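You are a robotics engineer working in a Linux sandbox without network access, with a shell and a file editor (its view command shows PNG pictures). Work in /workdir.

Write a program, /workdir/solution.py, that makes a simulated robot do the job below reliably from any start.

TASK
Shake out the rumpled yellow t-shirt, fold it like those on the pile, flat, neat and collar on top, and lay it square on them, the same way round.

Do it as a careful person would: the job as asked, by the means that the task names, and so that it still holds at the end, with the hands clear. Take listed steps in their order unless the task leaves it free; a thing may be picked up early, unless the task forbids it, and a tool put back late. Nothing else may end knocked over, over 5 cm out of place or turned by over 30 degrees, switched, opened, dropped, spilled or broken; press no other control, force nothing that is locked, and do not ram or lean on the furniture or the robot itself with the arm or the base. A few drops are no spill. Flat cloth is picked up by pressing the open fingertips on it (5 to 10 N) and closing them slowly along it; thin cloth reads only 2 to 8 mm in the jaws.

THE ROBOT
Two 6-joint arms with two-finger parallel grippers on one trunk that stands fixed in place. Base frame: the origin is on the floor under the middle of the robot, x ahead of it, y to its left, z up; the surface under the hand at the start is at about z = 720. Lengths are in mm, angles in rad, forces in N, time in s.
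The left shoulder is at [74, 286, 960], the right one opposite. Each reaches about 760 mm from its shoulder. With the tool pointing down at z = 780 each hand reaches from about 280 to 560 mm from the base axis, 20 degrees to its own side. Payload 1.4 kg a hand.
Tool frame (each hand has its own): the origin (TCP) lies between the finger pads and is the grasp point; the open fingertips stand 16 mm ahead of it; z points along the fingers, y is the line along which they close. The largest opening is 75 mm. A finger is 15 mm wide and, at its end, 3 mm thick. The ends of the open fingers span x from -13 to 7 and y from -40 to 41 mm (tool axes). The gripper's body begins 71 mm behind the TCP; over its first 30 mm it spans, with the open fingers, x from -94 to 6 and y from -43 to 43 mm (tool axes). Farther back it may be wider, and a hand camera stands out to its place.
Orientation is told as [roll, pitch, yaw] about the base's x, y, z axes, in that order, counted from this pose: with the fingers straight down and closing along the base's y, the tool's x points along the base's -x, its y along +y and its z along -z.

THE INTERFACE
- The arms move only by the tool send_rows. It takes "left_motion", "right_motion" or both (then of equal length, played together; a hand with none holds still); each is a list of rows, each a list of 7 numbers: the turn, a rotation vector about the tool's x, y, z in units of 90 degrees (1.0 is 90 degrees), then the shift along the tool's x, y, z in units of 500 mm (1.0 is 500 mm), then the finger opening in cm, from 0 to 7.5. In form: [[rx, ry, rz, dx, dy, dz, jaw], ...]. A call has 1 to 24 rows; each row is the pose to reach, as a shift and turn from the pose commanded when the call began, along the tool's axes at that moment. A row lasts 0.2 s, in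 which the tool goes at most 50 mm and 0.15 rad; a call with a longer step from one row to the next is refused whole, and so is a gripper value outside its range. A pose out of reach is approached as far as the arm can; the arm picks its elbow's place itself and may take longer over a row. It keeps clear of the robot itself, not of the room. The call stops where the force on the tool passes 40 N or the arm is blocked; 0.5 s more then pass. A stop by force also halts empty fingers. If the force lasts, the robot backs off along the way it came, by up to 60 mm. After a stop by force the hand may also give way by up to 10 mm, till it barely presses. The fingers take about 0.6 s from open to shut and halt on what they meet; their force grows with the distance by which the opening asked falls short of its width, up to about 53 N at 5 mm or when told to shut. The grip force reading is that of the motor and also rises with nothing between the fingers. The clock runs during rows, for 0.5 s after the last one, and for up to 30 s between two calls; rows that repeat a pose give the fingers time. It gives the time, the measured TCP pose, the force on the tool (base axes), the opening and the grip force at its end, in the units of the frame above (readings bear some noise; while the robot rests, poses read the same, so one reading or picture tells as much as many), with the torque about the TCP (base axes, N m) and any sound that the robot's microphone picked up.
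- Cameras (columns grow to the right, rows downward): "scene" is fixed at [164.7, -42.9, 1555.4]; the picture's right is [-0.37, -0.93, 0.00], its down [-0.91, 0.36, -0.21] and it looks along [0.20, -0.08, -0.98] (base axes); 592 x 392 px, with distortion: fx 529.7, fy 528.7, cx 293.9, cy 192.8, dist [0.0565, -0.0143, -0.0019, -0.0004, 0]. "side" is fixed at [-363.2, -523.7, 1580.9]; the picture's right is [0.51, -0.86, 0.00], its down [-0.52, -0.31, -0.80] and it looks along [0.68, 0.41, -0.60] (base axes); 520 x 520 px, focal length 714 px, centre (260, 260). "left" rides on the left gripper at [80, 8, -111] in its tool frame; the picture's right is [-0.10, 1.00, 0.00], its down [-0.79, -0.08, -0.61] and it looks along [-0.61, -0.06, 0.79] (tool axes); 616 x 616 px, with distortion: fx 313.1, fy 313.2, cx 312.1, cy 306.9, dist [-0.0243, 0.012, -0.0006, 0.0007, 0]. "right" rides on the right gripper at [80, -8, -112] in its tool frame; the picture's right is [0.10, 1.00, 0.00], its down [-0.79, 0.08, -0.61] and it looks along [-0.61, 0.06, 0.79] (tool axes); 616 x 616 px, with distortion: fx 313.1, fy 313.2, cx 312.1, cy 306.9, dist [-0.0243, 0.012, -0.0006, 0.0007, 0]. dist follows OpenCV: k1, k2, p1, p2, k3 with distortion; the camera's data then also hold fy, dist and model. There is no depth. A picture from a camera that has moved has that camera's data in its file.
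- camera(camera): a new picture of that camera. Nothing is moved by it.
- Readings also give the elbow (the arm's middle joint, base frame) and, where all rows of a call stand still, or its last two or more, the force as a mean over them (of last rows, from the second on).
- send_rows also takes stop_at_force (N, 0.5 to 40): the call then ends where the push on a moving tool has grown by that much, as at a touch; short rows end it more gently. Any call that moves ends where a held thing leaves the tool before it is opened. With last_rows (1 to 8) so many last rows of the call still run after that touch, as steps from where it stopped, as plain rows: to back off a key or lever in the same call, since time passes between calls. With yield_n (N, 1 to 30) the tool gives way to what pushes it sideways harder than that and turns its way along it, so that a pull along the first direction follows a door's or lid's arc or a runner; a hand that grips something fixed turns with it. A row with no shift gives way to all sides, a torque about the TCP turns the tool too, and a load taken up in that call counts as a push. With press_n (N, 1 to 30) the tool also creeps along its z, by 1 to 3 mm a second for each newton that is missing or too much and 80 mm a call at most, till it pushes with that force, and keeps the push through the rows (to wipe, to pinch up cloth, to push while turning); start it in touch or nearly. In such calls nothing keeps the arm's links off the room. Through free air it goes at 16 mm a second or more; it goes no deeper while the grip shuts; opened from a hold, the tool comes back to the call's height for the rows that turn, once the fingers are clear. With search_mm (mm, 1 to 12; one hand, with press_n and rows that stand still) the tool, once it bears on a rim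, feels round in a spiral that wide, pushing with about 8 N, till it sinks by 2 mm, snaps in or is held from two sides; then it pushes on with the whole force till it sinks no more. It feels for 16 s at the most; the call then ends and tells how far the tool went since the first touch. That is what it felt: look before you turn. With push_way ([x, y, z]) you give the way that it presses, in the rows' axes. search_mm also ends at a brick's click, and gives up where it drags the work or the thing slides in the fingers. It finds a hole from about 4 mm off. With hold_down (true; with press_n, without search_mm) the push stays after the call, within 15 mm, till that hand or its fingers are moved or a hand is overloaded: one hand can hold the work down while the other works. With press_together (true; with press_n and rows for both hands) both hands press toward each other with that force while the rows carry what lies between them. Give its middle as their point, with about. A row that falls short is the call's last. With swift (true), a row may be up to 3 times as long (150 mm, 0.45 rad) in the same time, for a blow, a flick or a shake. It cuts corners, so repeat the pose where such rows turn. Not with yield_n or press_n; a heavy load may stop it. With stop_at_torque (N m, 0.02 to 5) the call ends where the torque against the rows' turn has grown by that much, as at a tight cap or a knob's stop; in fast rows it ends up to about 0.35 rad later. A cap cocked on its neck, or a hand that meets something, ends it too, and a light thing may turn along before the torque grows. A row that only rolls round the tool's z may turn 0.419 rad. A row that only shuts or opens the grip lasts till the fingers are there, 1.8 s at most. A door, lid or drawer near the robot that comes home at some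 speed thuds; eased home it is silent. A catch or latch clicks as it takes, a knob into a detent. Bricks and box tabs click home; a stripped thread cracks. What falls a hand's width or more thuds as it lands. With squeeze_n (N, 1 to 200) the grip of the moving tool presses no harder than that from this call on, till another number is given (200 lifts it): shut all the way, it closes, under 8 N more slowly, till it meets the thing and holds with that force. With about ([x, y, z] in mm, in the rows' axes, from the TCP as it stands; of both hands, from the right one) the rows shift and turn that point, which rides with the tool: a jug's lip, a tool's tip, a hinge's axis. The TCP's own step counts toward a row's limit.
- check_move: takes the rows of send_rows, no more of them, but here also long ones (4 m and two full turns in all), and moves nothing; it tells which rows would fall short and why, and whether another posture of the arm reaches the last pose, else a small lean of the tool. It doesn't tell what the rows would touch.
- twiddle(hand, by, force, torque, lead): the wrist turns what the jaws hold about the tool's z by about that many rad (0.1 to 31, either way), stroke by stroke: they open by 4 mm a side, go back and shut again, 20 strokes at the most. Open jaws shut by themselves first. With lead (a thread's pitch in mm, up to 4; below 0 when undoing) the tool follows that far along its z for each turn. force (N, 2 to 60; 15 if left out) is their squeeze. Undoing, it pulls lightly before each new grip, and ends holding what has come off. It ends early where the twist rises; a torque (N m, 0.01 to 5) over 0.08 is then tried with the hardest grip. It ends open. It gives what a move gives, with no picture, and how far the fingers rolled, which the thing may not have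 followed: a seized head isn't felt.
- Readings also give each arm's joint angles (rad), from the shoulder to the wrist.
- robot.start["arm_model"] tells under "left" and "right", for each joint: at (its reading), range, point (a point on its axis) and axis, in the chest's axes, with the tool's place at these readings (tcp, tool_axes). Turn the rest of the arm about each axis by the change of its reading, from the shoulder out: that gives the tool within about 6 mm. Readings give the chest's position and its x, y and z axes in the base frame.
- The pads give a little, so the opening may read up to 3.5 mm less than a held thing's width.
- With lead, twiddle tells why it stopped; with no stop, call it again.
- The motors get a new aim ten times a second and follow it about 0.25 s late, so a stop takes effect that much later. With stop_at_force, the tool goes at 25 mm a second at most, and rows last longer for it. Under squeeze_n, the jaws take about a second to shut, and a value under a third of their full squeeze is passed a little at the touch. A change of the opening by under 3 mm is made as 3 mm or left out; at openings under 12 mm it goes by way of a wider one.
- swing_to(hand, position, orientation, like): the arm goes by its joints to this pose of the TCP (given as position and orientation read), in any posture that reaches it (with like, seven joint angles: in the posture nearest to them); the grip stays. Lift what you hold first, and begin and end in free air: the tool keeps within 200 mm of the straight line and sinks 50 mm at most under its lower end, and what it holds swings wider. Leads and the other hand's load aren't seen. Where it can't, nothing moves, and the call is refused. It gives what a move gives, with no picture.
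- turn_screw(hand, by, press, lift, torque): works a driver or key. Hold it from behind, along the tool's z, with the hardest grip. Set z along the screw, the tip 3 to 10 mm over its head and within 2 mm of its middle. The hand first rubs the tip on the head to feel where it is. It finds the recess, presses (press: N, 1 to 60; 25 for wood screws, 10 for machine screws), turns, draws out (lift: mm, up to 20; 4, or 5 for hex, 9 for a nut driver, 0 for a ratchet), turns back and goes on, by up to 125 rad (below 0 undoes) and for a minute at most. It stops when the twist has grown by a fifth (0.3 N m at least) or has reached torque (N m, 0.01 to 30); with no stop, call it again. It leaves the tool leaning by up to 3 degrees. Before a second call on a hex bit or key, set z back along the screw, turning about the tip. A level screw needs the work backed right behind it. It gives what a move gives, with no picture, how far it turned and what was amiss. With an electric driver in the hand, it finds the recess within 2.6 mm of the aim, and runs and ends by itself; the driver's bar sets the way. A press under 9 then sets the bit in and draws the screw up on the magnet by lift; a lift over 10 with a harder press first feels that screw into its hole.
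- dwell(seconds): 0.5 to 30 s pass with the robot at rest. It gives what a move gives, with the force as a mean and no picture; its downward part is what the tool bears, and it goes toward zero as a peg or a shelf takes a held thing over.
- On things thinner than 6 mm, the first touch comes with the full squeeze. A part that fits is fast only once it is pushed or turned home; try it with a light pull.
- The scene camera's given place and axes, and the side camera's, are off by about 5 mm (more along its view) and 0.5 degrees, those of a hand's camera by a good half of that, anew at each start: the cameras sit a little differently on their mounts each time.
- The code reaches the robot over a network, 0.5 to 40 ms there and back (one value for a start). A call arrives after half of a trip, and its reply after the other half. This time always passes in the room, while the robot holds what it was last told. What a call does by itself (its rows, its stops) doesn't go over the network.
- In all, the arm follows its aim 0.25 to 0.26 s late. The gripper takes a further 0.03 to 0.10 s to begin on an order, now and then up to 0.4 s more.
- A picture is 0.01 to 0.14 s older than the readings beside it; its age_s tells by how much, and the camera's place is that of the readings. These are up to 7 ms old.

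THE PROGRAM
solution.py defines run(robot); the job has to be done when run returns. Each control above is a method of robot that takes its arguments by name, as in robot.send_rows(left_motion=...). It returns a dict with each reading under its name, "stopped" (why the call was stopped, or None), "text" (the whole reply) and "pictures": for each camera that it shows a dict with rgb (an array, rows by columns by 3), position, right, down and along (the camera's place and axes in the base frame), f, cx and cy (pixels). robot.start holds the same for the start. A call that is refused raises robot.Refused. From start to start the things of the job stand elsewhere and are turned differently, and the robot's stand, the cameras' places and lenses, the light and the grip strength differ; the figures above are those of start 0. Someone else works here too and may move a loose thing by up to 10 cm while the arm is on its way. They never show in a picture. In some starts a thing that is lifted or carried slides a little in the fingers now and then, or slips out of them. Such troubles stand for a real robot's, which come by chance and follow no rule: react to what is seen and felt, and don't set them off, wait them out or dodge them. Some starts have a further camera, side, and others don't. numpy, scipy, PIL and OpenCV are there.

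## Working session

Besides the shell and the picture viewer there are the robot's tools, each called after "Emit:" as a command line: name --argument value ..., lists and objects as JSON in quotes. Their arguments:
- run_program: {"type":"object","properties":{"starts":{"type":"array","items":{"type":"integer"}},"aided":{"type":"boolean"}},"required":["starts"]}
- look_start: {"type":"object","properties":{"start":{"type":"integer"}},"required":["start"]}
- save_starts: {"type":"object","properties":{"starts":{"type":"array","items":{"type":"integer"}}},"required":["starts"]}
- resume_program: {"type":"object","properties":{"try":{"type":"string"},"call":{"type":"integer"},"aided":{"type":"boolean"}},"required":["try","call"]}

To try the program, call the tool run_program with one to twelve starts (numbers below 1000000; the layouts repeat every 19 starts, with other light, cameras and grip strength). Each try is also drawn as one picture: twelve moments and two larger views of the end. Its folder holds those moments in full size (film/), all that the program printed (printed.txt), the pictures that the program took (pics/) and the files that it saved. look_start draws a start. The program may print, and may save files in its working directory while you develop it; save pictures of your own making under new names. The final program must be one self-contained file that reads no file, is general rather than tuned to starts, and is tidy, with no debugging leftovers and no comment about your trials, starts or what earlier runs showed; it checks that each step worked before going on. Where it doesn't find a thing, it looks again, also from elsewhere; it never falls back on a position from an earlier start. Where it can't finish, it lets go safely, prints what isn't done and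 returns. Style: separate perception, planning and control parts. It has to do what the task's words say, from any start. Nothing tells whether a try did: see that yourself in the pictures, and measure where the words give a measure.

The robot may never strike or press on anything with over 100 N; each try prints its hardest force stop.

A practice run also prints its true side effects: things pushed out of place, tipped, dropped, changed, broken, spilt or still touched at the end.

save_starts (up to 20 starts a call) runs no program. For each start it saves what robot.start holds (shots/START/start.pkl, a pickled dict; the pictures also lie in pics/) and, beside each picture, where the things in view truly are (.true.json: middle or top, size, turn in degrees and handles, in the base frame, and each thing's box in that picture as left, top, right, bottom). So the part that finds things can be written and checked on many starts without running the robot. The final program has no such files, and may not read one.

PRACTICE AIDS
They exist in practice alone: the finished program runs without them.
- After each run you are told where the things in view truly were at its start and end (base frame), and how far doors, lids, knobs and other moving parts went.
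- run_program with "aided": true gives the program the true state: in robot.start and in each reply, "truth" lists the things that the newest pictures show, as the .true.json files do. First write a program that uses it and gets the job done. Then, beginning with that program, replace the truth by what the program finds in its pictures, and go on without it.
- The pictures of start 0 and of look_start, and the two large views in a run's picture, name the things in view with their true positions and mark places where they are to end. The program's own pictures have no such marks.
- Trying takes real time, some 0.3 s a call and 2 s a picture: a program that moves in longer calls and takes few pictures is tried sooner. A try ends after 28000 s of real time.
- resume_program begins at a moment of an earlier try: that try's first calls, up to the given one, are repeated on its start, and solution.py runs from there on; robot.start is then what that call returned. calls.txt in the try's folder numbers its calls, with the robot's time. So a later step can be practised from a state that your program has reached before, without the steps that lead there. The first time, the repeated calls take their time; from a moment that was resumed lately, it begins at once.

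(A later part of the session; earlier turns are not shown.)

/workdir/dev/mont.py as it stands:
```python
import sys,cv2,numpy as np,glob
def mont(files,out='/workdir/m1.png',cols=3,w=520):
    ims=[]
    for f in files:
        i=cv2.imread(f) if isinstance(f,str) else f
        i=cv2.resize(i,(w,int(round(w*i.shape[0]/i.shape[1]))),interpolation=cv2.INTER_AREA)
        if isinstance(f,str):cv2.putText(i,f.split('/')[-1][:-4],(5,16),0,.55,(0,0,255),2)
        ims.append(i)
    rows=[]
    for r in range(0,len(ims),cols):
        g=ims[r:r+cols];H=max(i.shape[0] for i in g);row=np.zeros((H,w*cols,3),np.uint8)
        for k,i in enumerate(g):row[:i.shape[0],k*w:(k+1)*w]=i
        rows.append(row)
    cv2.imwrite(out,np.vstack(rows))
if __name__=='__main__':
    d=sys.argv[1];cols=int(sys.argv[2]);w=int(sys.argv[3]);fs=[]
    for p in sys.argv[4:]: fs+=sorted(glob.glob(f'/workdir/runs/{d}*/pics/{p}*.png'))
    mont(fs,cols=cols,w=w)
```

```bash
cd /workdir/src; cat e_job.py
```

```text
# ---------------------------------------------------------- planning: the job

SHAKE = [(45, 0), (-45, -15), (45, 0), (-45, -15), (45, 0), (0, 0)]
HANG_HEIGHT = 430
LAY_WAY = {1: [(235, 430), (420, 210), (560, 60), (625, 22)], -1: [(640, 440), (430, 200), (300, 60), (240, 22)]}
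HALF_LINE_U, HALF_LINE_V = 215, 142
HALF_WAY = [(0, 225), (0.22, 160), (0.57, 80), (0.78, 35), (1, 18)]
NEAR_INSET = 48
PINCH_V = (-96, -93)
TENSION = 14
LIFT = (90, 190)
SKEW = (20, -16)
END = (-76, -50)
RISE = [(90, 228), (-5, 259)]
DESCENT = [(-28, 195), (34, 170), (116, 160)]
RETURN = [(56, 145), (8, 100), (-32, 55)]
AIM = (9, 0, -4)
CARRY_LEANS = ((-4, 4), (0, -32))
END_LEANS = ((-12, 26), (4, -16))
PILE_GAP = 165
PUSH_LEAN, PUSH_HEIGHT = 4, 9
TOLERANCES = (1.0, 1.15, 1.4, np.inf)
MOST_STEPS = 40


def pinch_yaws(spots):
    """The hands' yaws for pinches at these places, which are then turned to lie across the robot."""
    turn = wrapped(bearing(spots["left"] - spots["right"]) - 90) if len(spots) == 2 else 0
    return {hand: np.clip(turn / 2, -35, 35) - 30 * SIDE[hand] for hand in spots}


def strain(spots):
    """How awkward pinches at these places are; infinite if they cannot be made."""
    total = 0
    if len(spots) == 2:
        ahead, aside = spots["left"] - spots["right"]
        if aside < -0.3 * abs(ahead) or np.hypot(ahead, aside) < 215:
            return np.inf
        total = abs(ahead) / np.hypot(ahead, aside) * 0.1
    for hand, yaw in pinch_yaws(spots).items():
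        tip = point(spots[hand], 4)
        lean = feasible_lean(hand, tip, yaw, (0, 0), level=True)
        if np.hypot(*lean) > 32 or pose_margin(hand, tip, attitude(yaw, lean)) < 0:
            return np.inf
        total += np.hypot(*lean) / 300
    return total


def edge_grasp(view, cloth):
    """If the shirt lies about open: two pinches on an edge, and the way to lay it that brings the front up."""
    if cloth.sum() < 0.6 * raster(OUTLINE + (200, 0)).sum():
        return None
    shirt, misfit, face = fit_outline(view, cloth)
    if misfit > 0.3:
        return None
    edges = [((400, 128), (400, -128), 1, 0), ((30, 138), (30, -138), -1, 0.05)]
    edges += [((u, side * 138), (395, side * 128), None, 0.5 + u / 500) for side in (1, -1) for u in (30, 90)]
    grasps = []
    for *ends, wanted_way, cost in edges:
        places = [nearest_on(cloth, shirt.place(end)) for end in ends]
        cost += sum(np.linalg.norm(place - shirt.place(end)) for place, end in zip(places, ends)) / 100
        for left, right in (places, places[::-1]):
            way = -face * int(np.sign(Frame(*right, bearing(left - right) - 90).local(shirt.at(MIDDLE_U))[0]))
            spots = {"left": left, "right": right}
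            if wanted_way in (None, way):
                grasps.append((cost + strain(spots), spots, way))
    cost, spots, way = min(grasps, key=lambda grasp: grasp[0])
    return (spots, way) if cost < 1.5 else None


def corner_grasp(cloth, held_last):
    """Pinches at pointed corners, two if there is room for both hands, and not just those that were held last."""
    def again(*spots):
        return 2 * all(any(np.linalg.norm(spot - last) < 90 for last in held_last) for spot in spots)

    corners = corners_of(cloth)
    grasps = [(1.5 + again(spot) + strain({hand: spot}) - pointed, {hand: spot}) for spot, pointed in corners for hand in HANDS]
    grasps += [(4, {hand: nearest_on(cloth, np.array([400, 150 * SIDE[hand]]))}) for hand in HANDS]
    for (left, left_pointed), (right, right_pointed) in itertools.permutations(corners, 2):
        spots = {"left": left, "right": right}
        grasps.append((again(left, right) + strain(spots) - left_pointed - right_pointed, spots))
    return min(grasps, key=lambda grasp: grasp[0])[1]


def next_stretch(pile, goal, way):
    """The pile's frame after the next push, and how far from the middle of its side to push it."""
    ahead, aside = goal.origin - pile.origin
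    stretches = np.ceil(abs(aside) / 135)
    aside /= stretches
    ahead = np.clip(ahead / max(stretches - 0.6, 1), -0.7 * abs(aside), 0.7 * abs(aside))
    turn = np.clip(wrapped(goal.yaw - pile.yaw), -0.1 * abs(aside), 0.1 * abs(aside))
    end = Frame(*(pile.origin + (ahead, aside)), pile.yaw + turn)
    du, dv = pile.moved(0, 0, turn / 2).local(end.origin)
    return end, np.clip((way * 80 ** 2 * np.radians(turn) - PILE_WIDTH / 2 * du) / abs(dv), -60, 60)


def pushing_pose(pile, way, offset, gap, height):
    """The right hand's pose beside the pile, for a push to the left (way 1) or right (way -1)."""
    return point(pile.at(offset, -way * (PILE_WIDTH / 2 + gap)), height), pile.yaw - 93 * way, -way * PUSH_LEAN * pile.axes[1]


class Job:
    def __init__(self, robot):
        self.arms = Arms(robot)
        self.home = self.pile = None
        self.pile_corners = PILE_CORNERS
        self.held_last, self.hand_errors = [], {}
        self.on_pile = self.fetched = False
        self.folds = 0

    # Looking

    def find_pile(self):
        """Looks for the pile with the right hand's camera, from one place after another."""
        near = [] if self.pile is None else [self.pile.origin + [-40, -30]]
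        for xy in near + [(330, -420), (330, -280), (420, -520), (450, -330), (330, -120)]:
            self.arms.move({"right": [(point(xy, 165), -20, (0, 0))]})
            view = self.arms.look("right")
            fits = [(*fit_pile(view, patch), flower_place(view, patch, PILE_HEIGHT)) for patch in view.large_patches()]
            piles = [pile for pile, misfit, seen, flower in fits if misfit < 0.1 and seen > 0.4 and abs(pile.yaw) < 35
                     and flower is not None and np.linalg.norm(pile.local(flower)) < 45]
            if piles:
                self.pile = min(piles, key=lambda pile: pile.origin[1])
                return
        raise Failed("the pile was not found")

    def sight_pile(self, way):
        """Measures the pile from close by, with the hand over the side on which it pushes."""
        for _ in range(3):
            self.arms.move({"right": [pushing_pose(self.pile, way, 0, 28, 95)]})
            view = self.arms.look("right")
            pile, misfit, seen = fit_pile(view, view.patch_near(self.pile.origin), self.pile_corners, self.pile)
            if misfit > 0.35 or seen < 0.12:
                raise Failed("the pile was not seen from close by")
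            off, self.pile = np.linalg.norm(pile.origin - self.pile.origin), pile
            if off < 35:
                return

    def refine_pile(self, view):
        """Blends what the scene camera shows of the pile into the place that the right hand's camera gave."""
        self.pile = Frame(*(self.pile.origin + self.arms.error["right"][0][:2]), self.pile.yaw)
        pile, _, seen = fit_pile(view, view.cloth, expected=self.pile)
        if seen > 0.7 and np.linalg.norm(pile.origin - self.pile.origin) < 40:
            self.pile = Frame(*(pile.origin + 0.3 * (self.pile.origin - pile.origin)), pile.yaw)

    def see_shirt(self):
        """The scene's view with the hands aside, and the cloth that lies beside the pile in it."""
        self.arms.park()
        view = self.arms.look()
        return view, cloth_beside(view, self.pile)

    def see_packet(self):
        """Looks straight down on the pile with the right hand's camera."""
        self.arms.jaw["right"] = 75
        middle = self.pile.origin
        for _ in range(3):
            self.arms.move({"right": [(point(middle + (-30, -62), 392), -85, (-22, -15))]})
            view = self.arms.look("right")
            packet = Packet(view, view.patch_near(self.pile.origin), self.pile.yaw)
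            off = np.clip(packet.frame.origin - middle, -50, 50)
            if abs(off[1]) < 8:
                break
            middle = middle + off
        return packet

    def approach(self, cloth, pinches):
        """Looks at each pinch (place, yaw) with its hand's camera to learn the hand's error; the first hand stays there."""
        arms = self.arms
        for hand in reversed(pinches):
            arms.park()
            arms.hover(hand, *pinches[hand], opening=75, height=95)
            self.hand_errors[hand] = hand_error(cloth, arms.look(hand), arms.tip(hand), self.pile) or NO_ERROR
        if has_moved(cloth, arms.look()):
            raise Failed("the shirt has been moved")
        arms.error.update(self.hand_errors)

    # Spreading

    def stretch(self, x, y, half):
        """Takes the hands apart until the cloth between them is taut; returns half of their distance."""
        slack = None
        for half in np.arange(half, 290, 15):
            self.arms.move({hand: [(point((x, y + SIDE[hand] * half), HANG_HEIGHT), -30 * SIDE[hand], (0, 0))] for hand in HANDS})
            slack = self.arms.tension() if slack is None else min(slack, self.arms.tension())
            if self.arms.tension() > slack + 6:
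                return half - 12
        return half

    def hang_and_lay(self, spots, way, taut):
        """Lifts what is pinched at the spots, shakes it and lays it down moving ahead (way 1) or back (way -1)."""
        arms = self.arms
        half = np.linalg.norm(np.ptp(list(spots.values()), axis=0)) / 2
        y = np.clip(self.pile.origin[1] + 400, -50, 90)
        slant, toe_in = 0.7 * (len(spots) == 1 and not self.fetched), 30 * (half > 100)

        def carry(stages, step):
            arms.move({hand: [(point((x, y + SIDE[hand] * (half + slant * max(470 - x, -40))), z), -toe_in * SIDE[hand], (0, 0)) for x, z in stages]
                       for hand in spots}, step=step)

        arms.move({hand: arms.shifted(hand, [0, 0, 130]) for hand in spots})
        carry([(430, HANG_HEIGHT)], 45)
        self.on_pile, self.pile_corners = False, PILE_CORNERS
        if len(spots) == 2 and not taut:
            half = self.stretch(430, y, min(half, 260))
        carry([(430 + dx, HANG_HEIGHT + dz) for dx, dz in SHAKE] + LAY_WAY[way][:1], 48)
        carry(LAY_WAY[way][1:], 38)
        self.held_last = [arms.tip(hand)[:2] for hand in spots]
        arms.let_go(list(spots), (way, 0))

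    def spread(self, view, cloth):
        """Opens a rumpled or wrongly turned shirt by one more step."""
        grasp = edge_grasp(view, cloth)
        spots, way = grasp or (corner_grasp(cloth, self.held_last), -1)
        pinches = {hand: (spots[hand], pinch_yaws(spots)[hand]) for hand in sorted(spots, key=lambda hand: -spots[hand][0])}
        self.approach(cloth, pinches)
        for hand in pinches:
            self.arms.pinch(hand, *pinches[hand], opening=40, height=10)
        self.hang_and_lay(spots, way, taut=grasp is not None)

    def unpack(self):
        """Takes the folded shirt off the pile by its shoulders."""
        spots = {hand: self.pile.at(72, 66 * SIDE[hand]) for hand in HANDS}
        self.arms.error.update(self.hand_errors)
        for hand in HANDS:
            self.arms.pinch(hand, spots[hand], 0, opening=34, height=PACKET_HEIGHT + 8, retreat=-20 * self.pile.axes[0])
        self.hang_and_lay(spots, 1, taut=True)

    # Folding

    def shake_and_halve(self, lie, cloth):
        """Lifts the shirt by its half line, shakes it out and lays it down with the hem half under."""
        arms, line = self.arms, lie.frame.moved(HALF_LINE_U)
        where = {hand: (line.at(0, SIDE[hand] * HALF_LINE_V), line.yaw - 90 * SIDE[hand]) for hand in HANDS}
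        self.approach(cloth, where)
        for hand in HANDS:
            arms.pinch(hand, *where[hand], opening=45, retreat=-5 * SIDE[hand] * line.axes[1])
        half = np.linalg.norm(arms.state("left")[0] - arms.state("right")[0]) / 2 + 3

        def carry(stages, step):
            arms.move({hand: [(point(frame.at(0, SIDE[hand] * half), height), frame.yaw - 90 * SIDE[hand], (0, 0))
                              for frame, height in stages] for hand in HANDS}, step=step)

        x, y = (self.home or self.pile).origin
        out, length = Frame(640, np.clip(y + 530, 60, 100), 0), np.interp(x, (400, 470), (368, 335))
        shake = [(out.moved(-110), 310), (out.moved(-130), 275)] * 3
        carry([(line, 120), (Frame(max(line.origin[0], 460), line.origin[1], 0), 275)] + shake + [(out, 270)], 45)
        carry([(out.moved(-share * length), height) for share, height in HALF_WAY], 35)
        arms.let_go(HANDS, (-1, 0))

    def take_crease(self, view, cloth, lie):
        """Pinches the right fold line, its near end with the left hand; returns the (u, v) that each hand is to hold."""
        arms, shirt = self.arms, lie.frame
        near, far = shirt.at(lie.near_edge + NEAR_INSET, PINCH_V[0]), shirt.at(np.clip(2 * lie.near_edge - 18, 388, 410), PINCH_V[1])
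        self.approach(cloth, {"right": (far, shirt.yaw), "left": (near, shirt.yaw)})
        self.refine_pile(view)
        arms.pinch("right", far, shirt.yaw, opening=50, height=8, retreat=-7 * shirt.axes[0])
        arms.move({"right": [(point(arms.state("right")[0][:2], 20), shirt.yaw, (0, -40))]}, step=30)
        arms.pinch("left", near, shirt.yaw, opening=52, height=8, retreat=7 * shirt.axes[0], layers=2)
        return np.array([shirt.local(arms.tip(hand)[:2]) - (SIDE[hand] * TENSION / 2, 0) for hand in HANDS])

    def carry_crease(self, stages, step):
        """Moves the hands through stages of (frame, (u, v) of each hand, height, lean of each hand)."""
        self.arms.move({hand: [(point(frame.place(uv[i]), height), frame.yaw, leans[i]) for frame, uv, height, leans in stages]
                        for i, hand in enumerate(HANDS)}, step=step)

    def fold_sides(self, view, cloth, lie):
        """Lifts the shirt by its right fold line and lays it to and fro on the pile, which turns both sides under."""
        held = self.take_crease(view, cloth, lie)
        goal = self.pile.moved(*AIM).moved(-(lie.near_edge + COLLAR_U) / 2)
        self.on_pile = True

        def over_pile(way, skew, leans):
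            return [(goal, np.c_[held[:, 0], np.add(skew, v)], PILE_HEIGHT + height, leans) for v, height in way]

        limit = -255 - self.pile.origin[1]
        self.carry_crease([(lie.frame, held + (0, 20), height, CARRY_LEANS) for height in LIFT]
                          + over_pile(np.add(RISE, (limit, 0)), SKEW, CARRY_LEANS), 40)
        self.peek()
        self.carry_crease(over_pile(DESCENT, SKEW, CARRY_LEANS), 30)
        self.peek()
        end = np.add(END, (0, -14 * (self.arms.layers("right") < 2)))
        shift = end - end.mean()
        self.carry_crease(over_pile(RETURN[:1], 0.5 * np.array(SKEW), CARRY_LEANS) + over_pile(RETURN[1:2], 0.3 * shift, CARRY_LEANS)
                          + over_pile(RETURN[2:], 0.8 * shift, END_LEANS) + over_pile([(0, 26)], end, END_LEANS), 28)
        for hand in ("right", "left"):
            self.arms.let_go([hand], -goal.axes[1])

    def peek(self):
        pass

    def check_packet(self):
        """Whether the shirt lies neatly enough on the pile to be left there; each new fold is judged more mildly."""
        packet = self.see_packet()
        fault = max(packet.faults, key=packet.faults.get)
        self.pile_corners, self.folds = packet.corners, self.folds + 1
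        if packet.faults[fault] > 1:
            print(f"Fold {self.folds} is not quite neat: {fault}")
        return packet.faults[fault] <= TOLERANCES[self.folds - 1]

    # Sliding the pile

    def push(self, way, end, offset):
        """Pushes the pile by its lower shirt, and keeps the fingertips just over the table by their readings."""
        arms, start = self.arms, self.pile
        arms.move({"right": [pushing_pose(start, way, offset, 28, z) for z in (70, PUSH_HEIGHT + 5)]}, step=40)
        arms.trust_height("right", 0.5)
        arms.move({"right": [pushing_pose(start, way, offset, 4, PUSH_HEIGHT)]}, step=15)
        count = int(np.linalg.norm(end.origin - start.origin) / 50) + 1
        for share in np.arange(1, count + 1) / count:
            arms.trust_height("right", 0.7)
            self.pile = Frame(*(start.origin + share * (end.origin - start.origin)), start.yaw + share * (end.yaw - start.yaw))
            arms.move({"right": [pushing_pose(self.pile, way, offset, 0, PUSH_HEIGHT)]}, step=20)
        arms.move({"right": [pushing_pose(end, way, offset, 28, z) for z in (PUSH_HEIGHT + 5, 70)]}, step=40)

    def slide_pile(self, goal):
        """Pushes the pile sideways to the goal, and measures it after each stretch."""
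        way = int(np.sign(goal.origin[1] - self.pile.origin[1]))
        self.arms.jaw["right"] = 75
        for _ in range(6):
            self.sight_pile(way)
            if way * (goal.origin[1] - self.pile.origin[1]) < 18:
                return
            self.push(way, *next_stretch(self.pile, goal, way))
        raise Failed("the pile does not slide")

    def fetch_pile(self, lie):
        """Notes the pile's place as it will be seen on the way back, and slides it up to the shirt."""
        if self.home is None:
            self.arms.jaw["right"] = 75
            self.sight_pile(-1)
            self.home = self.pile
        self.fetched = True
        self.slide_pile(Frame(np.clip(self.home.origin[0], 375, 400), lie.frame.at(325, -PILE_GAP - PILE_WIDTH / 2)[1], 0))

    def return_pile(self):
        """Slides the pile back to where it stood."""
        self.slide_pile(self.home)
        if np.linalg.norm(self.pile.origin - self.home.origin) > 40:
            raise Failed("the pile is not back in its place")
        self.fetched = False

    # The whole

    def advance(self):
        """Does the step that the shirt's lie calls for; tells whether the shirt now lies folded on the pile."""
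        view, cloth = self.see_shirt()
        if cloth is None and not self.on_pile:
            raise Failed("the shirt was not found")
        lie = None if self.on_pile else read_lie(view, cloth)
        straight = lie is not None and abs(lie.frame.yaw) < 20
        if cloth is None:
            self.unpack()
        elif straight and lie.halved:
            if lie.frame.local(self.pile.origin)[1] > -PILE_GAP - PILE_WIDTH / 2 - 45:
                self.fold_sides(view, cloth, lie)
                return self.check_packet()
            self.fetch_pile(lie)
        elif self.fetched and not self.on_pile:
            self.return_pile()
        elif straight:
            self.shake_and_halve(lie, cloth)
        else:
            self.spread(view, cloth)
        return False

    def attempt(self, step):
        """Does a step; where it fails, lets go and clears the hands away."""
        try:
            return step()
        except Failed as trouble:
            print("Trouble:", trouble)
            self.arms.withdraw()
            return False

    def do(self):
        self.arms.park()
        self.find_pile()
        if not any(self.attempt(self.advance) for _ in range(MOST_STEPS)):
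            print("Not done: the shirt is not folded on the pile")
        for _ in range(3):
            if self.fetched:
                self.attempt(self.return_pile)
        if self.fetched:
            print("Not done: the pile is not back in its place")
        self.arms.park()


def run(robot):
    job = Job(robot)
    try:
        job.do()
    except Failed as trouble:
        print("Not done:", trouble)
        job.arms.withdraw()
```

```bash
cd /workdir/src; cat z_dev.py v1.py mk.sh; ls /workdir/dev; cat /workdir/dev/s2.sh
```

```text
# ======================= development harness (not part of the final program)
import builtins, time, traceback, functools
_log = open('log.txt', 'w'); _T0 = time.time(); _N = [0]; _STEP = ['start']
def log(*a):
    s = ' '.join(' '.join(str(x) for x in a).replace('. ', ' ').replace('.]', ']').split()).replace('[ ', '[')
    builtins.print(s, file=_log); _log.flush()
def print(*a): builtins.print(*a); log('PRINT', *a)
Frame.__repr__ = lambda s: f'F({s.origin[0]:.0f},{s.origin[1]:.0f},{s.yaw:.1f})'
if 'Lie' in globals(): Lie.__repr__ = lambda s: f'Lie{int(s.halved)} {s.frame} e{s.near_edge:.0f} m{s.misfit:.3f} fl{s.flower.round()}'
class _Robot:
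    def __init__(s, r): s._r = r; s.start = r.start; s.Refused = r.Refused
    def __getattr__(s, k):
        f = getattr(s._r, k)
        def g(**a):
            r = f(**a); _N[0] += 1
            if k == 'camera':
                t = r.get('truth') or []
                sh = [x for x in t if x['name'] == 'yellow t-shirt']; pl = [x for x in t if x['name'].startswith('folded')]
                log('PIC', _N[0], a['camera'], _STEP[-1], *(str([v for q, v in x.items() if q in ('centre', 'top_z', 'own_corners', 'neck', 'yaw')]).replace('.0', '').replace(', ', ',') for x in sh + pl))
            elif k == 'check_move':
                if 'short' in r['text']: log('  chk', r['text'][:140])
            else:
                ex = [l for l in r['text'].split('\n') if not l.startswith(('left_', 'right_', 'chest', 'time', 'left joints', 'right joints', 'stops so far'))]
                if ex: log('  !', _N[0], *([np.round(r[h+'_wrist_force']) for h in HANDS] if r.get('stopped') else []), ' '.join(ex).replace('hand out of reach, approached as far as the arm can', '')[:200])
            return r
        return g
def _say(s, tag, hs=HANDS):
    l = s.reply; o = f"  [{_N[0]}] t={l['time']:.0f} {tag}"
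    for h in hs:
        c, y, ln = s.state(h)
        o += f" |{h[0]} {s.tip(h).round()} y{y:.0f} l{ln.round()} d{(s.tip(h)-c).round()} F{np.round(l[h+'_wrist_force'])} w{l[h+'_grip_width']} {l[h+'_finger_force']:.0f}"
    log(o)
def _after(cls, name, fn):
    f = getattr(cls, name)
    def g(s, *a, **k):
        r = f(s, *a, **k); fn(s, r, *a, **k); return r
    setattr(cls, name, g)
_after(Arms, 'press', lambda s, r, h, *a: _say(s, 'press', [h]))
_after(Arms, 'rise', lambda s, r, h, *a: _say(s, 'rose', [h]))
_after(Arms, 'move', lambda s, r, ways, **k: _say(s, 'mv') if len(ways) == 2 and s.holding else None)
def _step(name):
    f = getattr(Job, name)
    def g(s, *a, **k):
        _STEP.append(name); log('>', _N[0], name, *[x for x in a if not isinstance(x, (np.ndarray, TopView, dict, list))], 'real', round(time.time() - _T0))
        try: return f(s, *a, **k)
        except Failed as e: log('FAILED', name, e); raise
        finally: _STEP.pop()
    setattr(Job, name, g)
for _n in list(vars(Job)):
    if _n in ('find_pile', 'see_shirt', 'spread', 'unpack', 'hang_and_lay', 'shake_and_halve', 'fold_sides', 'check_packet', 'slide_pile', 'fetch_pile', 'return_pile'): _step(_n)
def _logged(name, fmt):
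    f = globals()[name]
    def g(*a, **k):
        r = f(*a, **k); log('  =', name, fmt(r)); return r
    globals()[name] = g
_logged('fit_pile', lambda r: f'{r[0]} m{r[1]:.3f} s{r[2]:.2f}'); _logged('read_lie', str); _logged('has_moved', str)
_P = Packet.__init__
def _pi(s, *a): _P(s, *a); log('  = packet', s.frame, {k[:4]: round(float(v), 2) for k, v in s.faults.items()})
Packet.__init__ = _pi
_logged('hand_error', lambda r: r and (r[0][:2].round(), round(r[1], 1), r[2].round(1)))
_cp = Job.check_packet
def _check(s):
    r = _cp(s); s.arms.park(); _STEP.append('check_packet'); _peek(s); _STEP.pop(); return r
Job.check_packet = _check
_after(Arms, 'move', lambda s, r, ways, **k: log('  z', round(s.tip('right')[2] - 720), round(s.reply['right_wrist_force'][1])) if _STEP[-1] == 'slide_pile' and k.get('step') in (15, 20) else None)
_logged('fit_outline', lambda r: f'{r[0]} m{r[1]:.2f} face{r[2]}'); _logged('edge_grasp', lambda r: r and ({h: p.round() for h, p in r[0].items()}, r[1])); _logged('corner_grasp', lambda r: {h: p.round() for h, p in r.items()})
_after(Job, 'refine_pile', lambda s, r, v: log('  = refined_pile', s.pile))
def _peek(s):
    s.arms.robot.camera(camera='scene')
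    if 'side' in s.arms.robot.start['pictures']: s.arms.robot.camera(camera='side')
Job.peek = _peek
_adv = Job.advance
def _advance(s):
    if time.time() - _T0 > LIMIT: log('TIME UP'); return True
    return _adv(s)
Job.advance = _advance
LIMIT = 3700
_run = run
def run(robot):
    if 'setup' in globals(): setup(robot)
    try: _run(_Robot(robot))
    except Exception: log(traceback.format_exc()); raise
    r = _Robot(robot); _STEP.append('end')
    for c in robot.start['pictures']:
        if c in ('scene', 'side'): r.camera(camera=c)

def setup(robot):
    import os
    s = int(os.getcwd().split('_start')[-1])
    globals().update(VARS.get(s, {})); log('V', s, VARS.get(s))
PAT = False
_cq = Job.check_packet
def _pat(s):
    r = _cq(s)
    if r and PAT:
        A = s.arms
        for uv in ((-88, -55), (-88, 55), (-20, 55), (-20, -55)):
            xy = s.pile.at(*uv); A.hover('right', xy, 0, opening=60, height=75); A.move({'right': [(point(xy, 64), 0, (0, 0))]}, step=25)
            A.press('right', 8); A.rise('right', 45)
        A.park(); _STEP.append('patted'); _peek(s); _STEP.pop()
    return r
Job.check_packet = _pat
A = dict(TAG='A', TOLERANCES=(1.3, 9))
P = dict(TAG='P', TOLERANCES=(1.3, 9), PAT=True)
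R = dict(TAG='R', TOLERANCES=(0, 9))
VARS = {**{s: A for s in (333, 329, 334, 331, 322, 341)}, **{s: P for s in (319, 321)}, **{s: R for s in (304, 307, 309, 317)}, 1: globals()[__import__('os').environ.get('V', 'A')]}
#!/bin/bash
cd /workdir/src; cat a_head.py b_see.py c_reach.py d_arms.py e_job.py "$@" > /workdir/solution.py; python3 -m pyflakes /workdir/solution.py 2>/dev/null | head; python3 -m py_compile /workdir/solution.py && wc -l /workdir/solution.py
cam.py
cam0.py
cr.py
e1.py
e10.py
e2.py
e3.py
e4.py
e5.py
e6.py
e7.py
e8.py
e9.py
fin.py
he.py
he2.py
he3.py
he4.py
kin.py
last.py
lib0.py
lib1.py
lib2.py
lib3.py
mk.sh
mont.py
ov.py
pe.py
pk.py
rv.py
s2.sh
sd.py
se.py
sm.sh
st.py
t1.py
tm.py
tp.py
tq.py
tq2.py
u3.py
u4.py
v.py
w.py
cd /workdir/runs; for r in $1_*; do echo "== $r L$(( ${r#*start} % 19 ))"; grep -e "= hand_error" -e "= packet" -e "fold_sides Lie" $r/log.txt | head -${2:-7} | sed "s/  = hand_error//; s/np.float64//g; s/array//g; s/[(')]//g; s/> [0-9]* fold_sides//; s/real.*//; s/= hand_error//" | tr '\n' ';' | tr -s ' '; echo; done
```

```bash
cd /workdir/runs; ls -d 031_*; for s in 304 317; do echo == $s; grep -v -e "^PIC" -e "  z " -e "fit_pile" 031_start$s/log.txt | awk '/unpack/{p=1} p' | cut -c1-210 | head -70; done
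```

```text
031_start304
031_start307
031_start309
031_start317
031_start319
031_start321
031_start322
031_start329
031_start331
031_start333
031_start334
031_start341
== 304
> 87 unpack real 1332
[91] t=138 press |l [438 -122 773] y0 l[-34 3] d[0 -1 -9] F[-1 2 6] w33.4 0
[93] t=140 rose |l [440 -125 781] y0 l[-34 3] d[2 -3 -0] F[-1 2 -1] w5.2 53
[97] t=145 press |r [442 -248 768] y-0 l[0 -0] d[5 6 -14] F[-0 -1 4] w34.2 0
[99] t=148 rose |r [442 -246 777] y-0 l[0 -0] d[4 8 0] F[1 2 -1] w2.9 53
> 99 hang_and_lay 1 real 1604
[100] t=149 mv |l [439 -125 902] y0 l[-40 7] d[1 -3 -9] F[-3 2 -1] w5.2 53 |r [441 -246 908] y-0 l[0 -0] d[4 8 1] F[-2 0 -2] w2.9 53
[101] t=151 mv |l [431 156 1149] y0 l[-36 18] d[1 -0 -1] F[-2 -1 -3] w5.1 53 |r [431 34 1152] y-0 l[-32 -30] d[1 10 2] F[1 1 1] w2.9 53
[102] t=155 mv |l [238 154 1148] y0 l[-30 24] d[3 -2 -2] F[-1 1 -1] w5.1 53 |r [239 33 1156] y-0 l[-16 -26] d[4 9 6] F[2 2 3] w2.9 53
[103] t=159 mv |l [624 152 741] y0 l[-30 6] d[-1 -4 -1] F[4 -1 -0] w5.0 53 |r [627 32 750] y0 l[-32 -18] d[2 8 8] F[-4 -2 1] w2.9 53
> 105 see_shirt real 1766
= read_lie None
> 106 return_pile real 1767
> 106 slide_pile F(369,-485,-0.9) real 1767
z 6 1
z 10 0
z 9 2
z 6 1
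z 10 1
z 7 1
z 10 0
z 12 1
z 6 0
z 6 1
z 8 0
> 131 see_shirt real 1820
= read_lie None
> 133 spread real 1827
= edge_grasp None
= corner_grasp {'left': array([441., 28])}
= hand_error (array([-11., 9]), np.float64(6.6), array([-4.3, 3.1]))
= has_moved False
[139] t=198 press |l [444 30 727] y-30 l[-5 4] d[2 2 -3] F[-1 0 5] w40.0 0
[141] t=204 rose |l [444 32 735] y-30 l[-5 4] d[3 4 -0] F[5 -3 -1] w4.0 14
> 141 hang_and_lay -1 real 1978
> 147 see_shirt real 2142
= read_lie None
> 148 spread real 2144
= edge_grasp None
= corner_grasp {'left': array([249., 104]), 'right': array([522., -25])}
= hand_error (array([-5., 5]), np.float64(4.8), array([1.4, 0.1]))
= hand_error None
= has_moved False
[158] t=232 press |r [528 -18 724] y62 l[-6 -12] d[6 7 -6] F[-1 -0 5] w40.0 0
[160] t=234 rose |r [524 -18 725] y62 l[-6 -12] d[2 7 0] F[1 1 -0] w2.7 53
[163] t=239 press |l [253 105 725] y2 l[8 -0] d[3 1 -5] F[-0 0 6] w39.8 0
[165] t=246 rose |l [250 106 739] y2 l[8 -0] d[0 2 0] F[1 0 0] w4.3 14
> 165 hang_and_lay -1 real 2351
[166] t=247 mv |l [251 106 871] y2 l[8 -0] d[1 2 1] F[0 0 -1] w4.3 14 |r [524 -20 852] y62 l[-10 -14] d[1 5 -3] F[-3 -1 0] w2.7 53
[167] t=249 mv |l [436 99 1148] y-30 l[-30 22] d[6 -2 -2] F[-3 0 -3] w4.3 14 |r [434 -193 1150] y30 l[-34 -8] d[4 8 -0] F[-3 -1 -3] w2.9 53
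[168] t=250 mv |l [436 99 1148] y-30 l[-30 22] d[6 -2 -2] F[-1 -1 -0] w4.3 13 |r [434 -193 1150] y30 l[-34 -8] d[4 8 -0] F[-0 0 -1] w2.9 53
[169] t=250 mv |l [436 113 1146] y-30 l[-32 16] d[6 -3 -4] F[-2 1 -3] w4.3 14 |r [434 -207 1150] y30 l[-34 -6] d[4 9 -0] F[-2 -0 -2] w2.9 53
[170] t=251 mv |l [436 125 1147] y-30 l[-32 16] d[6 -6 -3] F[2 -2 2] w4.3 14 |r [434 -220 1150] y30 l[-34 -4] d[4 11 -0] F[-1 2 -1] w2.9 53
[171] t=252 mv |l [435 137 1147] y-30 l[-32 14] d[5 -9 -3] F[-2 -0 -3] w4.5 14 |r [435 -229 1151] y30 l[-34 -2] d[5 16 1] F[2 2 2] w2.9 53
[172] t=253 mv |l [435 141 1147] y-30 l[-34 8] d[5 -19 -3] F[2 -5 3] w4.6 15 |r [436 -238 1150] y30 l[-34 -0] d[6 23 0] F[1 4 0] w2.9 53
[173] t=254 mv |l [436 148 1149] y-30 l[-32 12] d[6 -28 -1] F[-0 -5 -1] w4.6 16 |r [437 -243 1151] y30 l[-34 -0] d[7 33 1] F[0 5 1] w2.9 53
FAILED hang_and_lay the right hand did not get to its place
FAILED spread the right hand did not get to its place
PRINT Trouble: the right hand did not get to its place
> 178 see_shirt real 2469
= read_lie None
> 179 spread real 2470
= edge_grasp None
= corner_grasp {'left': array([389., 37]), 'right': array([410., -341])}
= hand_error (array([-5., 7]), np.float64(4.7), array([-0.7, 0.2]))
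= hand_error (array([-1., 5]), np.float64(-0.1), array([-1.3, 4.3]))
= has_moved False
[188] t=273 press |r [411 -345 722] y32 l[0 0] d[1 -4 -8] F[-1 0 4] w40.0 0
[190] t=280 rose |r [408 -346 735] y32 l[0 0] d[-2 -5 -0] F[-2 -0 0] w3.8 15
[193] t=285 press |l [381 48 725] y-28 l[0 -0] d[-8 11 -5] F[-1 1 7] w40.0 0
== 317
> 79 unpack real 1156
[83] t=128 press |l [459 -99 772] y0 l[-29 -2] d[1 -0 -10] F[-1 -0 6] w34.2 0
[85] t=135 rose |l [459 -99 781] y0 l[-29 -2] d[2 -0 0] F[-2 3 1] w6.1 7
[89] t=141 press |r [442 -230 770] y0 l[0 -0] d[-1 -1 -12] F[-2 -1 6] w34.5 0
[91] t=144 rose |r [443 -225 777] y0 l[0 -0] d[-1 4 0] F[3 1 -1] w3.8 58
> 91 hang_and_lay 1 real 1486
[92] t=145 mv |l [456 -100 901] y0 l[-35 4] d[-1 -1 -10] F[-2 3 -2] w6.1 7 |r [442 -227 904] y0 l[0 -0] d[-1 3 -3] F[1 0 -1] w3.8 58
[93] t=147 mv |l [429 155 1148] y-0 l[-34 16] d[-1 -1 -2] F[-1 -0 -3] w6.1 7 |r [426 27 1152] y-0 l[-32 -32] d[-4 3 2] F[-2 -2 -3] w3.5 58
[94] t=152 mv |l [235 155 1147] y0 l[-30 22] d[0 -1 -3] F[0 -0 1] w6.1 7 |r [237 25 1151] y-0 l[-14 -28] d[2 1 1] F[1 1 1] w3.5 58
[95] t=156 mv |l [623 156 742] y-0 l[-26 0] d[-2 0 0] F[-5 1 1] w6.1 7 |r [622 25 746] y-0 l[-34 -16] d[-3 1 4] F[-4 0 0] w3.5 58
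> 97 see_shirt real 1668
= read_lie None
> 98 return_pile real 1670
> 98 slide_pile F(382,-327,3.0) real 1670
z 6 0
z 10 2
z 9 2
z 6 2
z 9 1
z 9 2
> 114 see_shirt real 1696
= read_lie None
> 116 spread real 1701
= edge_grasp None
= corner_grasp {'left': array([634., 150]), 'right': array([478., -11])}
= hand_error (array([-9., -0]), np.float64(-5.1), array([-4.2, 3.9]))
= hand_error (array([-6., -20]), np.float64(-0.3), array([-2.6, -6.3]))
= has_moved False
[125] t=193 press |l [641 148 730] y-52 l[-20 26] d[6 -2 -0] F[-5 0 4] w39.7 1
[127] t=195 rose |l [634 147 734] y-52 l[-20 26] d[-0 -3 0] F[4 -1 -1] w1.7 58
[131] t=201 press |r [480 -9 727] y8 l[-9 -2] d[2 2 -3] F[-2 -2 7] w40.0 0
[133] t=203 rose |r [479 -7 729] y8 l[-9 -2] d[2 4 0] F[1 1 0] w2.9 58
> 133 hang_and_lay -1 real 1908
[134] t=204 mv |l [631 150 862] y-52 l[-24 28] d[-3 0 -2] F[-1 0 -2] w1.7 58 |r [478 -10 853] y8 l[-13 -6] d[0 1 -6] F[-2 -2 -1] w2.9 58
[135] t=206 mv |l [429 192 1150] y-30 l[-34 12] d[-1 0 0] F[-0 0 -2] w1.7 58 |r [432 -33 1142] y30 l[-36 -26] d[2 1 -8] F[-2 -1 -5] w2.9 58
[136] t=207 mv |l [429 191 1150] y-30 l[-34 12] d[-1 -1 0] F[0 0 -1] w1.7 58 |r [431 -33 1143] y30 l[-36 -26] d[1 0 -7] F[-0 -1 0] w2.9 58
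[137] t=208 mv |l [429 204 1150] y-30 l[-36 4] d[-1 -2 -0] F[-0 -0 -1] w1.7 58 |r [428 -45 1144] y30 l[-36 -24] d[-2 3 -6] F[-3 -2 -4] w2.9 58
[138] t=209 mv |l [430 213 1151] y-30 l[-36 2] d[-0 -8 1] F[-0 -2 -1] w1.7 58 |r [428 -58 1146] y30 l[-34 -26] d[-2 6 -4] F[2 3 3] w2.9 58
[139] t=210 mv |l [431 220 1151] y-30 l[-36 2] d[1 -16 1] F[-2 -3 -2] w1.7 58 |r [426 -64 1150] y30 l[-34 -24] d[-4 14 -0] F[-2 3 -2] w2.9 58
[140] t=210 mv |l [432 225 1152] y-30 l[-36 2] d[2 -27 2] F[1 -6 -0] w1.7 58 |r [428 -72 1151] y30 l[-34 -22] d[-2 22 1] F[-0 5 -0] w2.9 58
[141] t=214 mv |l [639 221 1160] y-30 l[-64 4] d[-1 -18 0] F[3 -2 2] w1.7 58 |r [632 -65 1153] y30 l[-68 -24] d[-8 16 -7] F[-3 1 -4] w2.9 58
[142] t=218 mv |l [247 228 744] y-30 l[2 0] d[7 -12 2] F[-0 -3 0] w1.7 58 |r [246 -56 744] y30 l[0 0] d[6 26 2] F[1 4 0] w2.9 58
> 144 see_shirt real 2097
= read_lie None
> 145 spread real 2099
= edge_grasp None
= corner_grasp {'left': array([325., 235]), 'right': array([439., -82])}
= hand_error (array([5., -3]), np.float64(-2.8), array([0 , -2.2]))
= hand_error (array([-5., -5]), np.float64(-3.8), array([-2.8, 2.4]))
= has_moved False
[155] t=233 press |r [439 -82 722] y40 l[0 0] d[-0 0 -8] F[-2 -1 6] w40.0 0
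[157] t=240 rose |r [438 -83 724] y40 l[0 0] d[-1 -1 -0] F[-2 -0 2] w3.2 13
[160] t=243 press |l [328 236 721] y-20 l[-0 0] d[3 1 -9] F[0 0 5] w40.0 0
[162] t=246 rose |l [324 235 737] y-20 l[-0 0] d[-1 0 0] F[1 -1 0] w4.1 59
> 162 hang_and_lay -1 real 2325
[163] t=247 mv |l [327 235 867] y-20 l[-0 0] d[1 0 0] F[-0 -0 -0] w4.1 58 |r [438 -83 853] y40 l[0 0] d[-1 -1 -1] F[-4 -3 -1] w3.2 13
[164] t=249 mv |l [430 245 1152] y-30 l[-34 -0] d[-0 -2 2] F[-3 -0 -2] w4.1 58 |r [430 -88 1149] y30 l[-36 -18] d[-0 1 -1] F[-2 -1 -3] w3.2 13
[165] t=250 mv |l [430 246 1152] y-30 l[-34 0] d[-0 -2 2] F[-1 0 -1] w4.1 58 |r [430 -87 1149] y30 l[-36 -18] d[-0 2 -1] F[-1 -1 -0] w3.2 12
[166] t=251 mv |l [432 261 1152] y-30 l[-34 -0] d[2 -1 2] F[0 -1 1] w4.1 58 |r [428 -100 1149] y30 l[-36 -16] d[-2 4 -1] F[0 1 2] w3.2 13
[167] t=252 mv |l [431 272 1150] y-30 l[-34 -0] d[1 -6 -0] F[2 -2 2] w4.1 58 |r [429 -112 1149] y30 l[-34 -18] d[-1 7 -1] F[0 3 0] w3.2 13
[168] t=252 mv |l [432 281 1149] y-30 l[-34 -0] d[2 -11 -1] F[2 -2 2] w4.1 58 |r [429 -122 1150] y30 l[-34 -18] d[-1 12 0] F[-0 2 -1] w3.2 13
[169] t=253 mv |l [430 289 1149] y-30 l[-34 -0] d[0 -19 -1] F[1 -4 1] w4.1 58 |r [429 -131 1151] y30 l[-34 -16] d[-1 18 1] F[1 3 1] w3.2 14
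[170] t=254 mv |l [431 296 1150] y-30 l[-34 -0] d[1 -26 0] F[2 -5 2] w4.1 58 |r [429 -136 1152] y30 l[-36 -10] d[-1 28 2] F[2 5 0] w3.2 14
FAILED hang_and_lay the right hand did not get to its place
FAILED spread the right hand did not get to its place
PRINT Trouble: the right hand did not get to its place
> 175 see_shirt real 2452
= read_lie None
> 176 spread real 2453
= edge_grasp None
```

```bash
cd /workdir/dev; cat st.py sd.py se.py pk.py sm.sh
```

```text
import glob,re,sys
from cam import *
from mont import mont
# st.py run cols w what... ; H halved lie, R after right fold, P packet, N every see_shirt, E end
ims=[];w=int(sys.argv[3])
for r in sorted(glob.glob('/workdir/runs/'+sys.argv[1]),key=lambda r:(r.split('_start')[0],int(r.split('start')[-1]))):
    L=open(r+'/log.txt').read().split('\n');ii=[i for i,l in enumerate(L) if l.startswith('PIC') and ' scene ' in l]
    fs=sorted(glob.glob(r+'/pics/*scene.png'));fs=fs[len(fs)-len(ii):];name=r.split('start')[-1]
    for what in sys.argv[4:]:
        got=[]
        for i,f in zip(ii,fs):
            nx=' '.join(L[i+1:i+2]);im=None
            pl=[l for l in L[:i] if 'fit_pile' in l]
            c=[float(x) for x in re.search(r'F\((.*?)\)',pl[-1])[1].split(',')] if pl else None
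            if what in 'HG' and ('Lie1' in nx or 'lie None' in nx) or what=='N' and 'see_shirt' in L[i] or what=='X' and 'lie None' in nx:
                Y=(-330,350) if what!='H' else (-230,350)
                im=top(load(f),z=728,y=Y,x=(150,730) if what in 'NX' else (230,600),mm=(Y[1]-Y[0])/w,grid=False)
            if what=='P' and 'packet' in nx or what=='R' and 'on pile' in nx:
                Y=(c[1]-150,c[1]+150) if what=='P' else (c[1]-150,c[1]+320);k=w/(Y[1]-Y[0])
                im=top(load(f),z=780,y=Y,x=(int(c[0])-150,int(c[0])+150),mm=1/k,grid=False);a=np.radians(c[2])
                P=np.array([(-114,-94),(114,-94),(114,94),(-114,94)])@np.array([[np.cos(a),np.sin(a)],[-np.sin(a),np.cos(a)]])
                cv2.polylines(im,[(np.c_[Y[1]-c[1]-P[:,1],150-P[:,0]]*k).astype(np.int32)],True,(255,255,255))
            if im is not None: cv2.putText(im,name+' '+what,(3,im.shape[0]-6),0,.5,(255,255,255),1);got.append(im)
        if what=='H':got=got[:1]
        if what=='G':got=got[1:2]
        ims+=got or ([np.zeros((20,w,3),np.uint8)] if len(sys.argv)>5 else [])
mont(ims,cols=int(sys.argv[2]),w=w)
import glob,sys,re
from cam import *
from mont import mont
# sd.py run idx cols w starts... : side pictures cropped round the pile
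ims=[];w=int(sys.argv[4])
for s in sys.argv[5:]:
  for idx in sys.argv[2].split(','):
    fs=sorted(glob.glob(f'/workdir/runs/{sys.argv[1]}_start{s}/pics/*side.png'))
    if len(fs)<=int(idx): continue
    c=load(fs[int(idx)]);p=project(c,np.array([390.,-150,840]));r=230*c['f']/((np.array([390.,-150,840])-c['position'])@c['along'])
    k=w/2/r;i=cv2.warpAffine(np.ascontiguousarray(c['rgb'][...,::-1]),np.array([[k,0,w/2-k*p[0]],[0,k,w/2-k*p[1]]]),(w,w),flags=cv2.INTER_CUBIC)
    cv2.putText(i,s,(5,20),0,.7,(0,0,255),2); ims.append(i)
mont(ims,cols=int(sys.argv[3]),w=w)
import glob,sys,re
from cam import *
from mont import mont
# se.py run cols w starts... : last side picture cropped round the packet
ims=[];w=int(sys.argv[3])
for s in sys.argv[4:]:
    r=glob.glob(f'/workdir/runs/{sys.argv[1]}_start{s}')[0];fs=sorted(glob.glob(r+'/pics/*side.png'))
    if not fs: continue
    m=re.findall(r'\[\[(\d+),(-?\d+),751\],(-?\d+)\]',open(r+'/log.txt').read())[-1];P=np.array([float(m[0]),float(m[1]),765])
    c=load(fs[-1]);p=project(c,P);r=165*c['f']/((P-c['position'])@c['along'])
    k=w/2/r;i=cv2.warpAffine(np.ascontiguousarray(c['rgb'][...,::-1]),np.array([[k,0,w/2-k*p[0]],[0,k,w/2-k*p[1]]]),(w,w),flags=cv2.INTER_CUBIC)
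    cv2.putText(i,s+' '+str(np.round(c['position']-P,-1).astype(int)),(5,20),0,.6,(0,0,255),2); ims.append(i)
mont(ims,cols=int(sys.argv[2]),w=w)
import glob,re,sys
from cam import *
from mont import mont
# pk.py run cols w [all] : packets drawn in the true pile's frame (top shirt), ticks each 25 mm
ims=[];w=int(sys.argv[3])
for r in sorted(glob.glob('/workdir/runs/'+sys.argv[1]),key=lambda r:(r.split('_start')[0],int(r.split('start')[-1]))):
    L=open(r+'/log.txt').read().split('\n');ii=[i for i,l in enumerate(L) if l.startswith('PIC') and ' scene ' in l]
    fs=sorted(glob.glob(r+'/pics/*scene.png'));fs=fs[len(fs)-len(ii):];name=r.split('start')[-1]
    tag=re.search(r"'TAG': '(\w+)'",L[0]);tag=tag[1] if tag else ''
    for i,f in zip(ii,fs):
        if 'check_packet' not in L[i] and not('end' in sys.argv and ' end ' in L[i]): continue
        m=re.search(r'\[\[(\d+),(-?\d+),751\],(-?\d+)\]',L[i])
        if not m: continue
        x,y,a=map(float,m.groups());a=np.radians(a+90);k=w/300;c=load(f)
        U,V=np.meshgrid(150-np.arange(w)/k,150-np.arange(w)/k,indexing='ij')
        P=np.stack([x+U*np.cos(a)-V*np.sin(a),y+U*np.sin(a)+V*np.cos(a),U*0+778],-1)
        uv=np.nan_to_num(project(c,P),nan=-10).astype(np.float32)
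        im=cv2.remap(np.ascontiguousarray(c['rgb'][...,::-1]),uv[...,0],uv[...,1],cv2.INTER_CUBIC)
        cv2.rectangle(im,(int((150-94.5)*k),int((150-114.5)*k)),(int((150+94.5)*k),int((150+114.5)*k)),(255,255,255),1)
        for t in range(25,300,25): cv2.line(im,(int(t*k),0),(int(t*k),5),(255,255,255));cv2.line(im,(0,int(t*k)),(5,int(t*k)),(255,255,255))
        cv2.putText(im,name+' '+tag,(8,w-6),0,.5,(255,255,255),1);ims.append(im)
mont(ims,cols=int(sys.argv[2]),w=w)
cd /workdir/runs; for r in $1_*; do echo $r $(head -1 $r/log.txt | grep -o "'TAG': '[A-Z0-9]*'" | cut -c9-10) $(sed -n '/fold_sides/,$p' $r/log.txt | grep -e rose | awk '{printf "%s%s/%s ", $4, $(NF-1),$NF}') $(grep -h "fold_sides Lie" $r/log.txt | awk '{print $5,$6,$7}') $(grep -h -c -e leant -e "other arm" $r/log.txt); done
```

```bash
cd /workdir/dev; python3 st.py '031_start30*' 8 230 N; cp ../m1.png ../m2.png; python3 st.py '031_start3[124][721]' 8 230 N; for s in 341 322; do echo == $s; grep -e "^>" -e FAILED -e "  !" -e "= edge" -e "= corner" -e "= fit_out" ../runs/031_start$s/log.txt | cut -c1-170 | head -50; done
```

```text
== 341
> 1 find_pile real 3
> 3 see_shirt real 6
> 4 spread real 7
= edge_grasp None
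= corner_grasp {'left': array([422., 143]), 'right': array([209., 100])}
FAILED spread the right hand could not pinch the cloth
> 45 see_shirt real 581
FAILED see_shirt the left hand did not get to its place
> 51 see_shirt real 594
FAILED see_shirt the left hand did not get to its place
> 57 see_shirt real 605
FAILED see_shirt the left hand did not get to its place
> 63 see_shirt real 616
FAILED see_shirt the left hand did not get to its place
> 69 see_shirt real 626
FAILED see_shirt the left hand did not get to its place
> 75 see_shirt real 638
FAILED see_shirt the left hand did not get to its place
> 81 see_shirt real 648
FAILED see_shirt the left hand did not get to its place
> 87 see_shirt real 658
FAILED see_shirt the left hand did not get to its place
> 93 see_shirt real 668
FAILED see_shirt the left hand did not get to its place
> 99 see_shirt real 679
FAILED see_shirt the left hand did not get to its place
> 105 see_shirt real 689
FAILED see_shirt the left hand did not get to its place
> 111 see_shirt real 699
FAILED see_shirt the left hand did not get to its place
> 117 see_shirt real 710
FAILED see_shirt the left hand did not get to its place
> 123 see_shirt real 721
FAILED see_shirt the left hand did not get to its place
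> 129 see_shirt real 731
FAILED see_shirt the left hand did not get to its place
> 135 see_shirt real 743
FAILED see_shirt the left hand did not get to its place
> 141 see_shirt real 751
FAILED see_shirt the left hand did not get to its place
> 147 see_shirt real 761
FAILED see_shirt the left hand did not get to its place
> 153 see_shirt real 770
FAILED see_shirt the left hand did not get to its place
> 159 see_shirt real 779
FAILED see_shirt the left hand did not get to its place
> 165 see_shirt real 789
FAILED see_shirt the left hand did not get to its place
> 171 see_shirt real 799
FAILED see_shirt the left hand did not get to its place
== 322
> 1 find_pile real 3
> 3 see_shirt real 6
> 4 spread real 7
= edge_grasp None
= corner_grasp {'left': array([411., 145]), 'right': array([200., 99])}
FAILED spread the right hand did not get to its place
> 21 see_shirt real 277
> 22 spread real 279
= edge_grasp None
= corner_grasp {'left': array([415., 137]), 'right': array([199., 96])}
FAILED spread the right hand did not get to its place
> 40 see_shirt real 537
> 41 spread real 539
= edge_grasp None
= corner_grasp {'left': array([420., 144]), 'right': array([198., 96])}
FAILED spread the right hand did not get to its place
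> 59 see_shirt real 903
> 60 spread real 905
= edge_grasp None
= corner_grasp {'left': array([427., 145]), 'right': array([201., 93])}
FAILED spread the right hand did not get to its place
> 78 see_shirt real 1105
> 79 spread real 1107
= edge_grasp None
= corner_grasp {'left': array([423., 141]), 'right': array([203., 92])}
FAILED spread the right hand did not get to its place
> 97 see_shirt real 1270
> 98 spread real 1271
= edge_grasp None
= corner_grasp {'left': array([427., 143]), 'right': array([212., 82])}
FAILED spread the right hand did not get to its place
> 116 see_shirt real 1532
> 117 spread real 1533
= edge_grasp None
= corner_grasp {'left': array([431., 147]), 'right': array([222., 74])}
FAILED spread the right hand did not get to its place
> 135 see_shirt real 1682
> 136 spread real 1683
= edge_grasp None
= corner_grasp {'left': array([439., 149]), 'right': array([224., 73])}
> 153 hang_and_lay -1 real 1983
> 165 see_shirt real 2215
> 166 spread real 2216
= fit_outline F(545,-89,150.8) m0.27 face1
= edge_grasp ({'left': array([282., 186]), 'right': array([534., 76])}, 1)
> 183 hang_and_lay 1 real 2350
> 189 see_shirt real 2467
> 190 spread real 2469
= fit_outline F(510,-236,90.2) m0.16 face1
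= edge_grasp ({'left': array([386., 138]), 'right': array([372., -200])}, -1)
```

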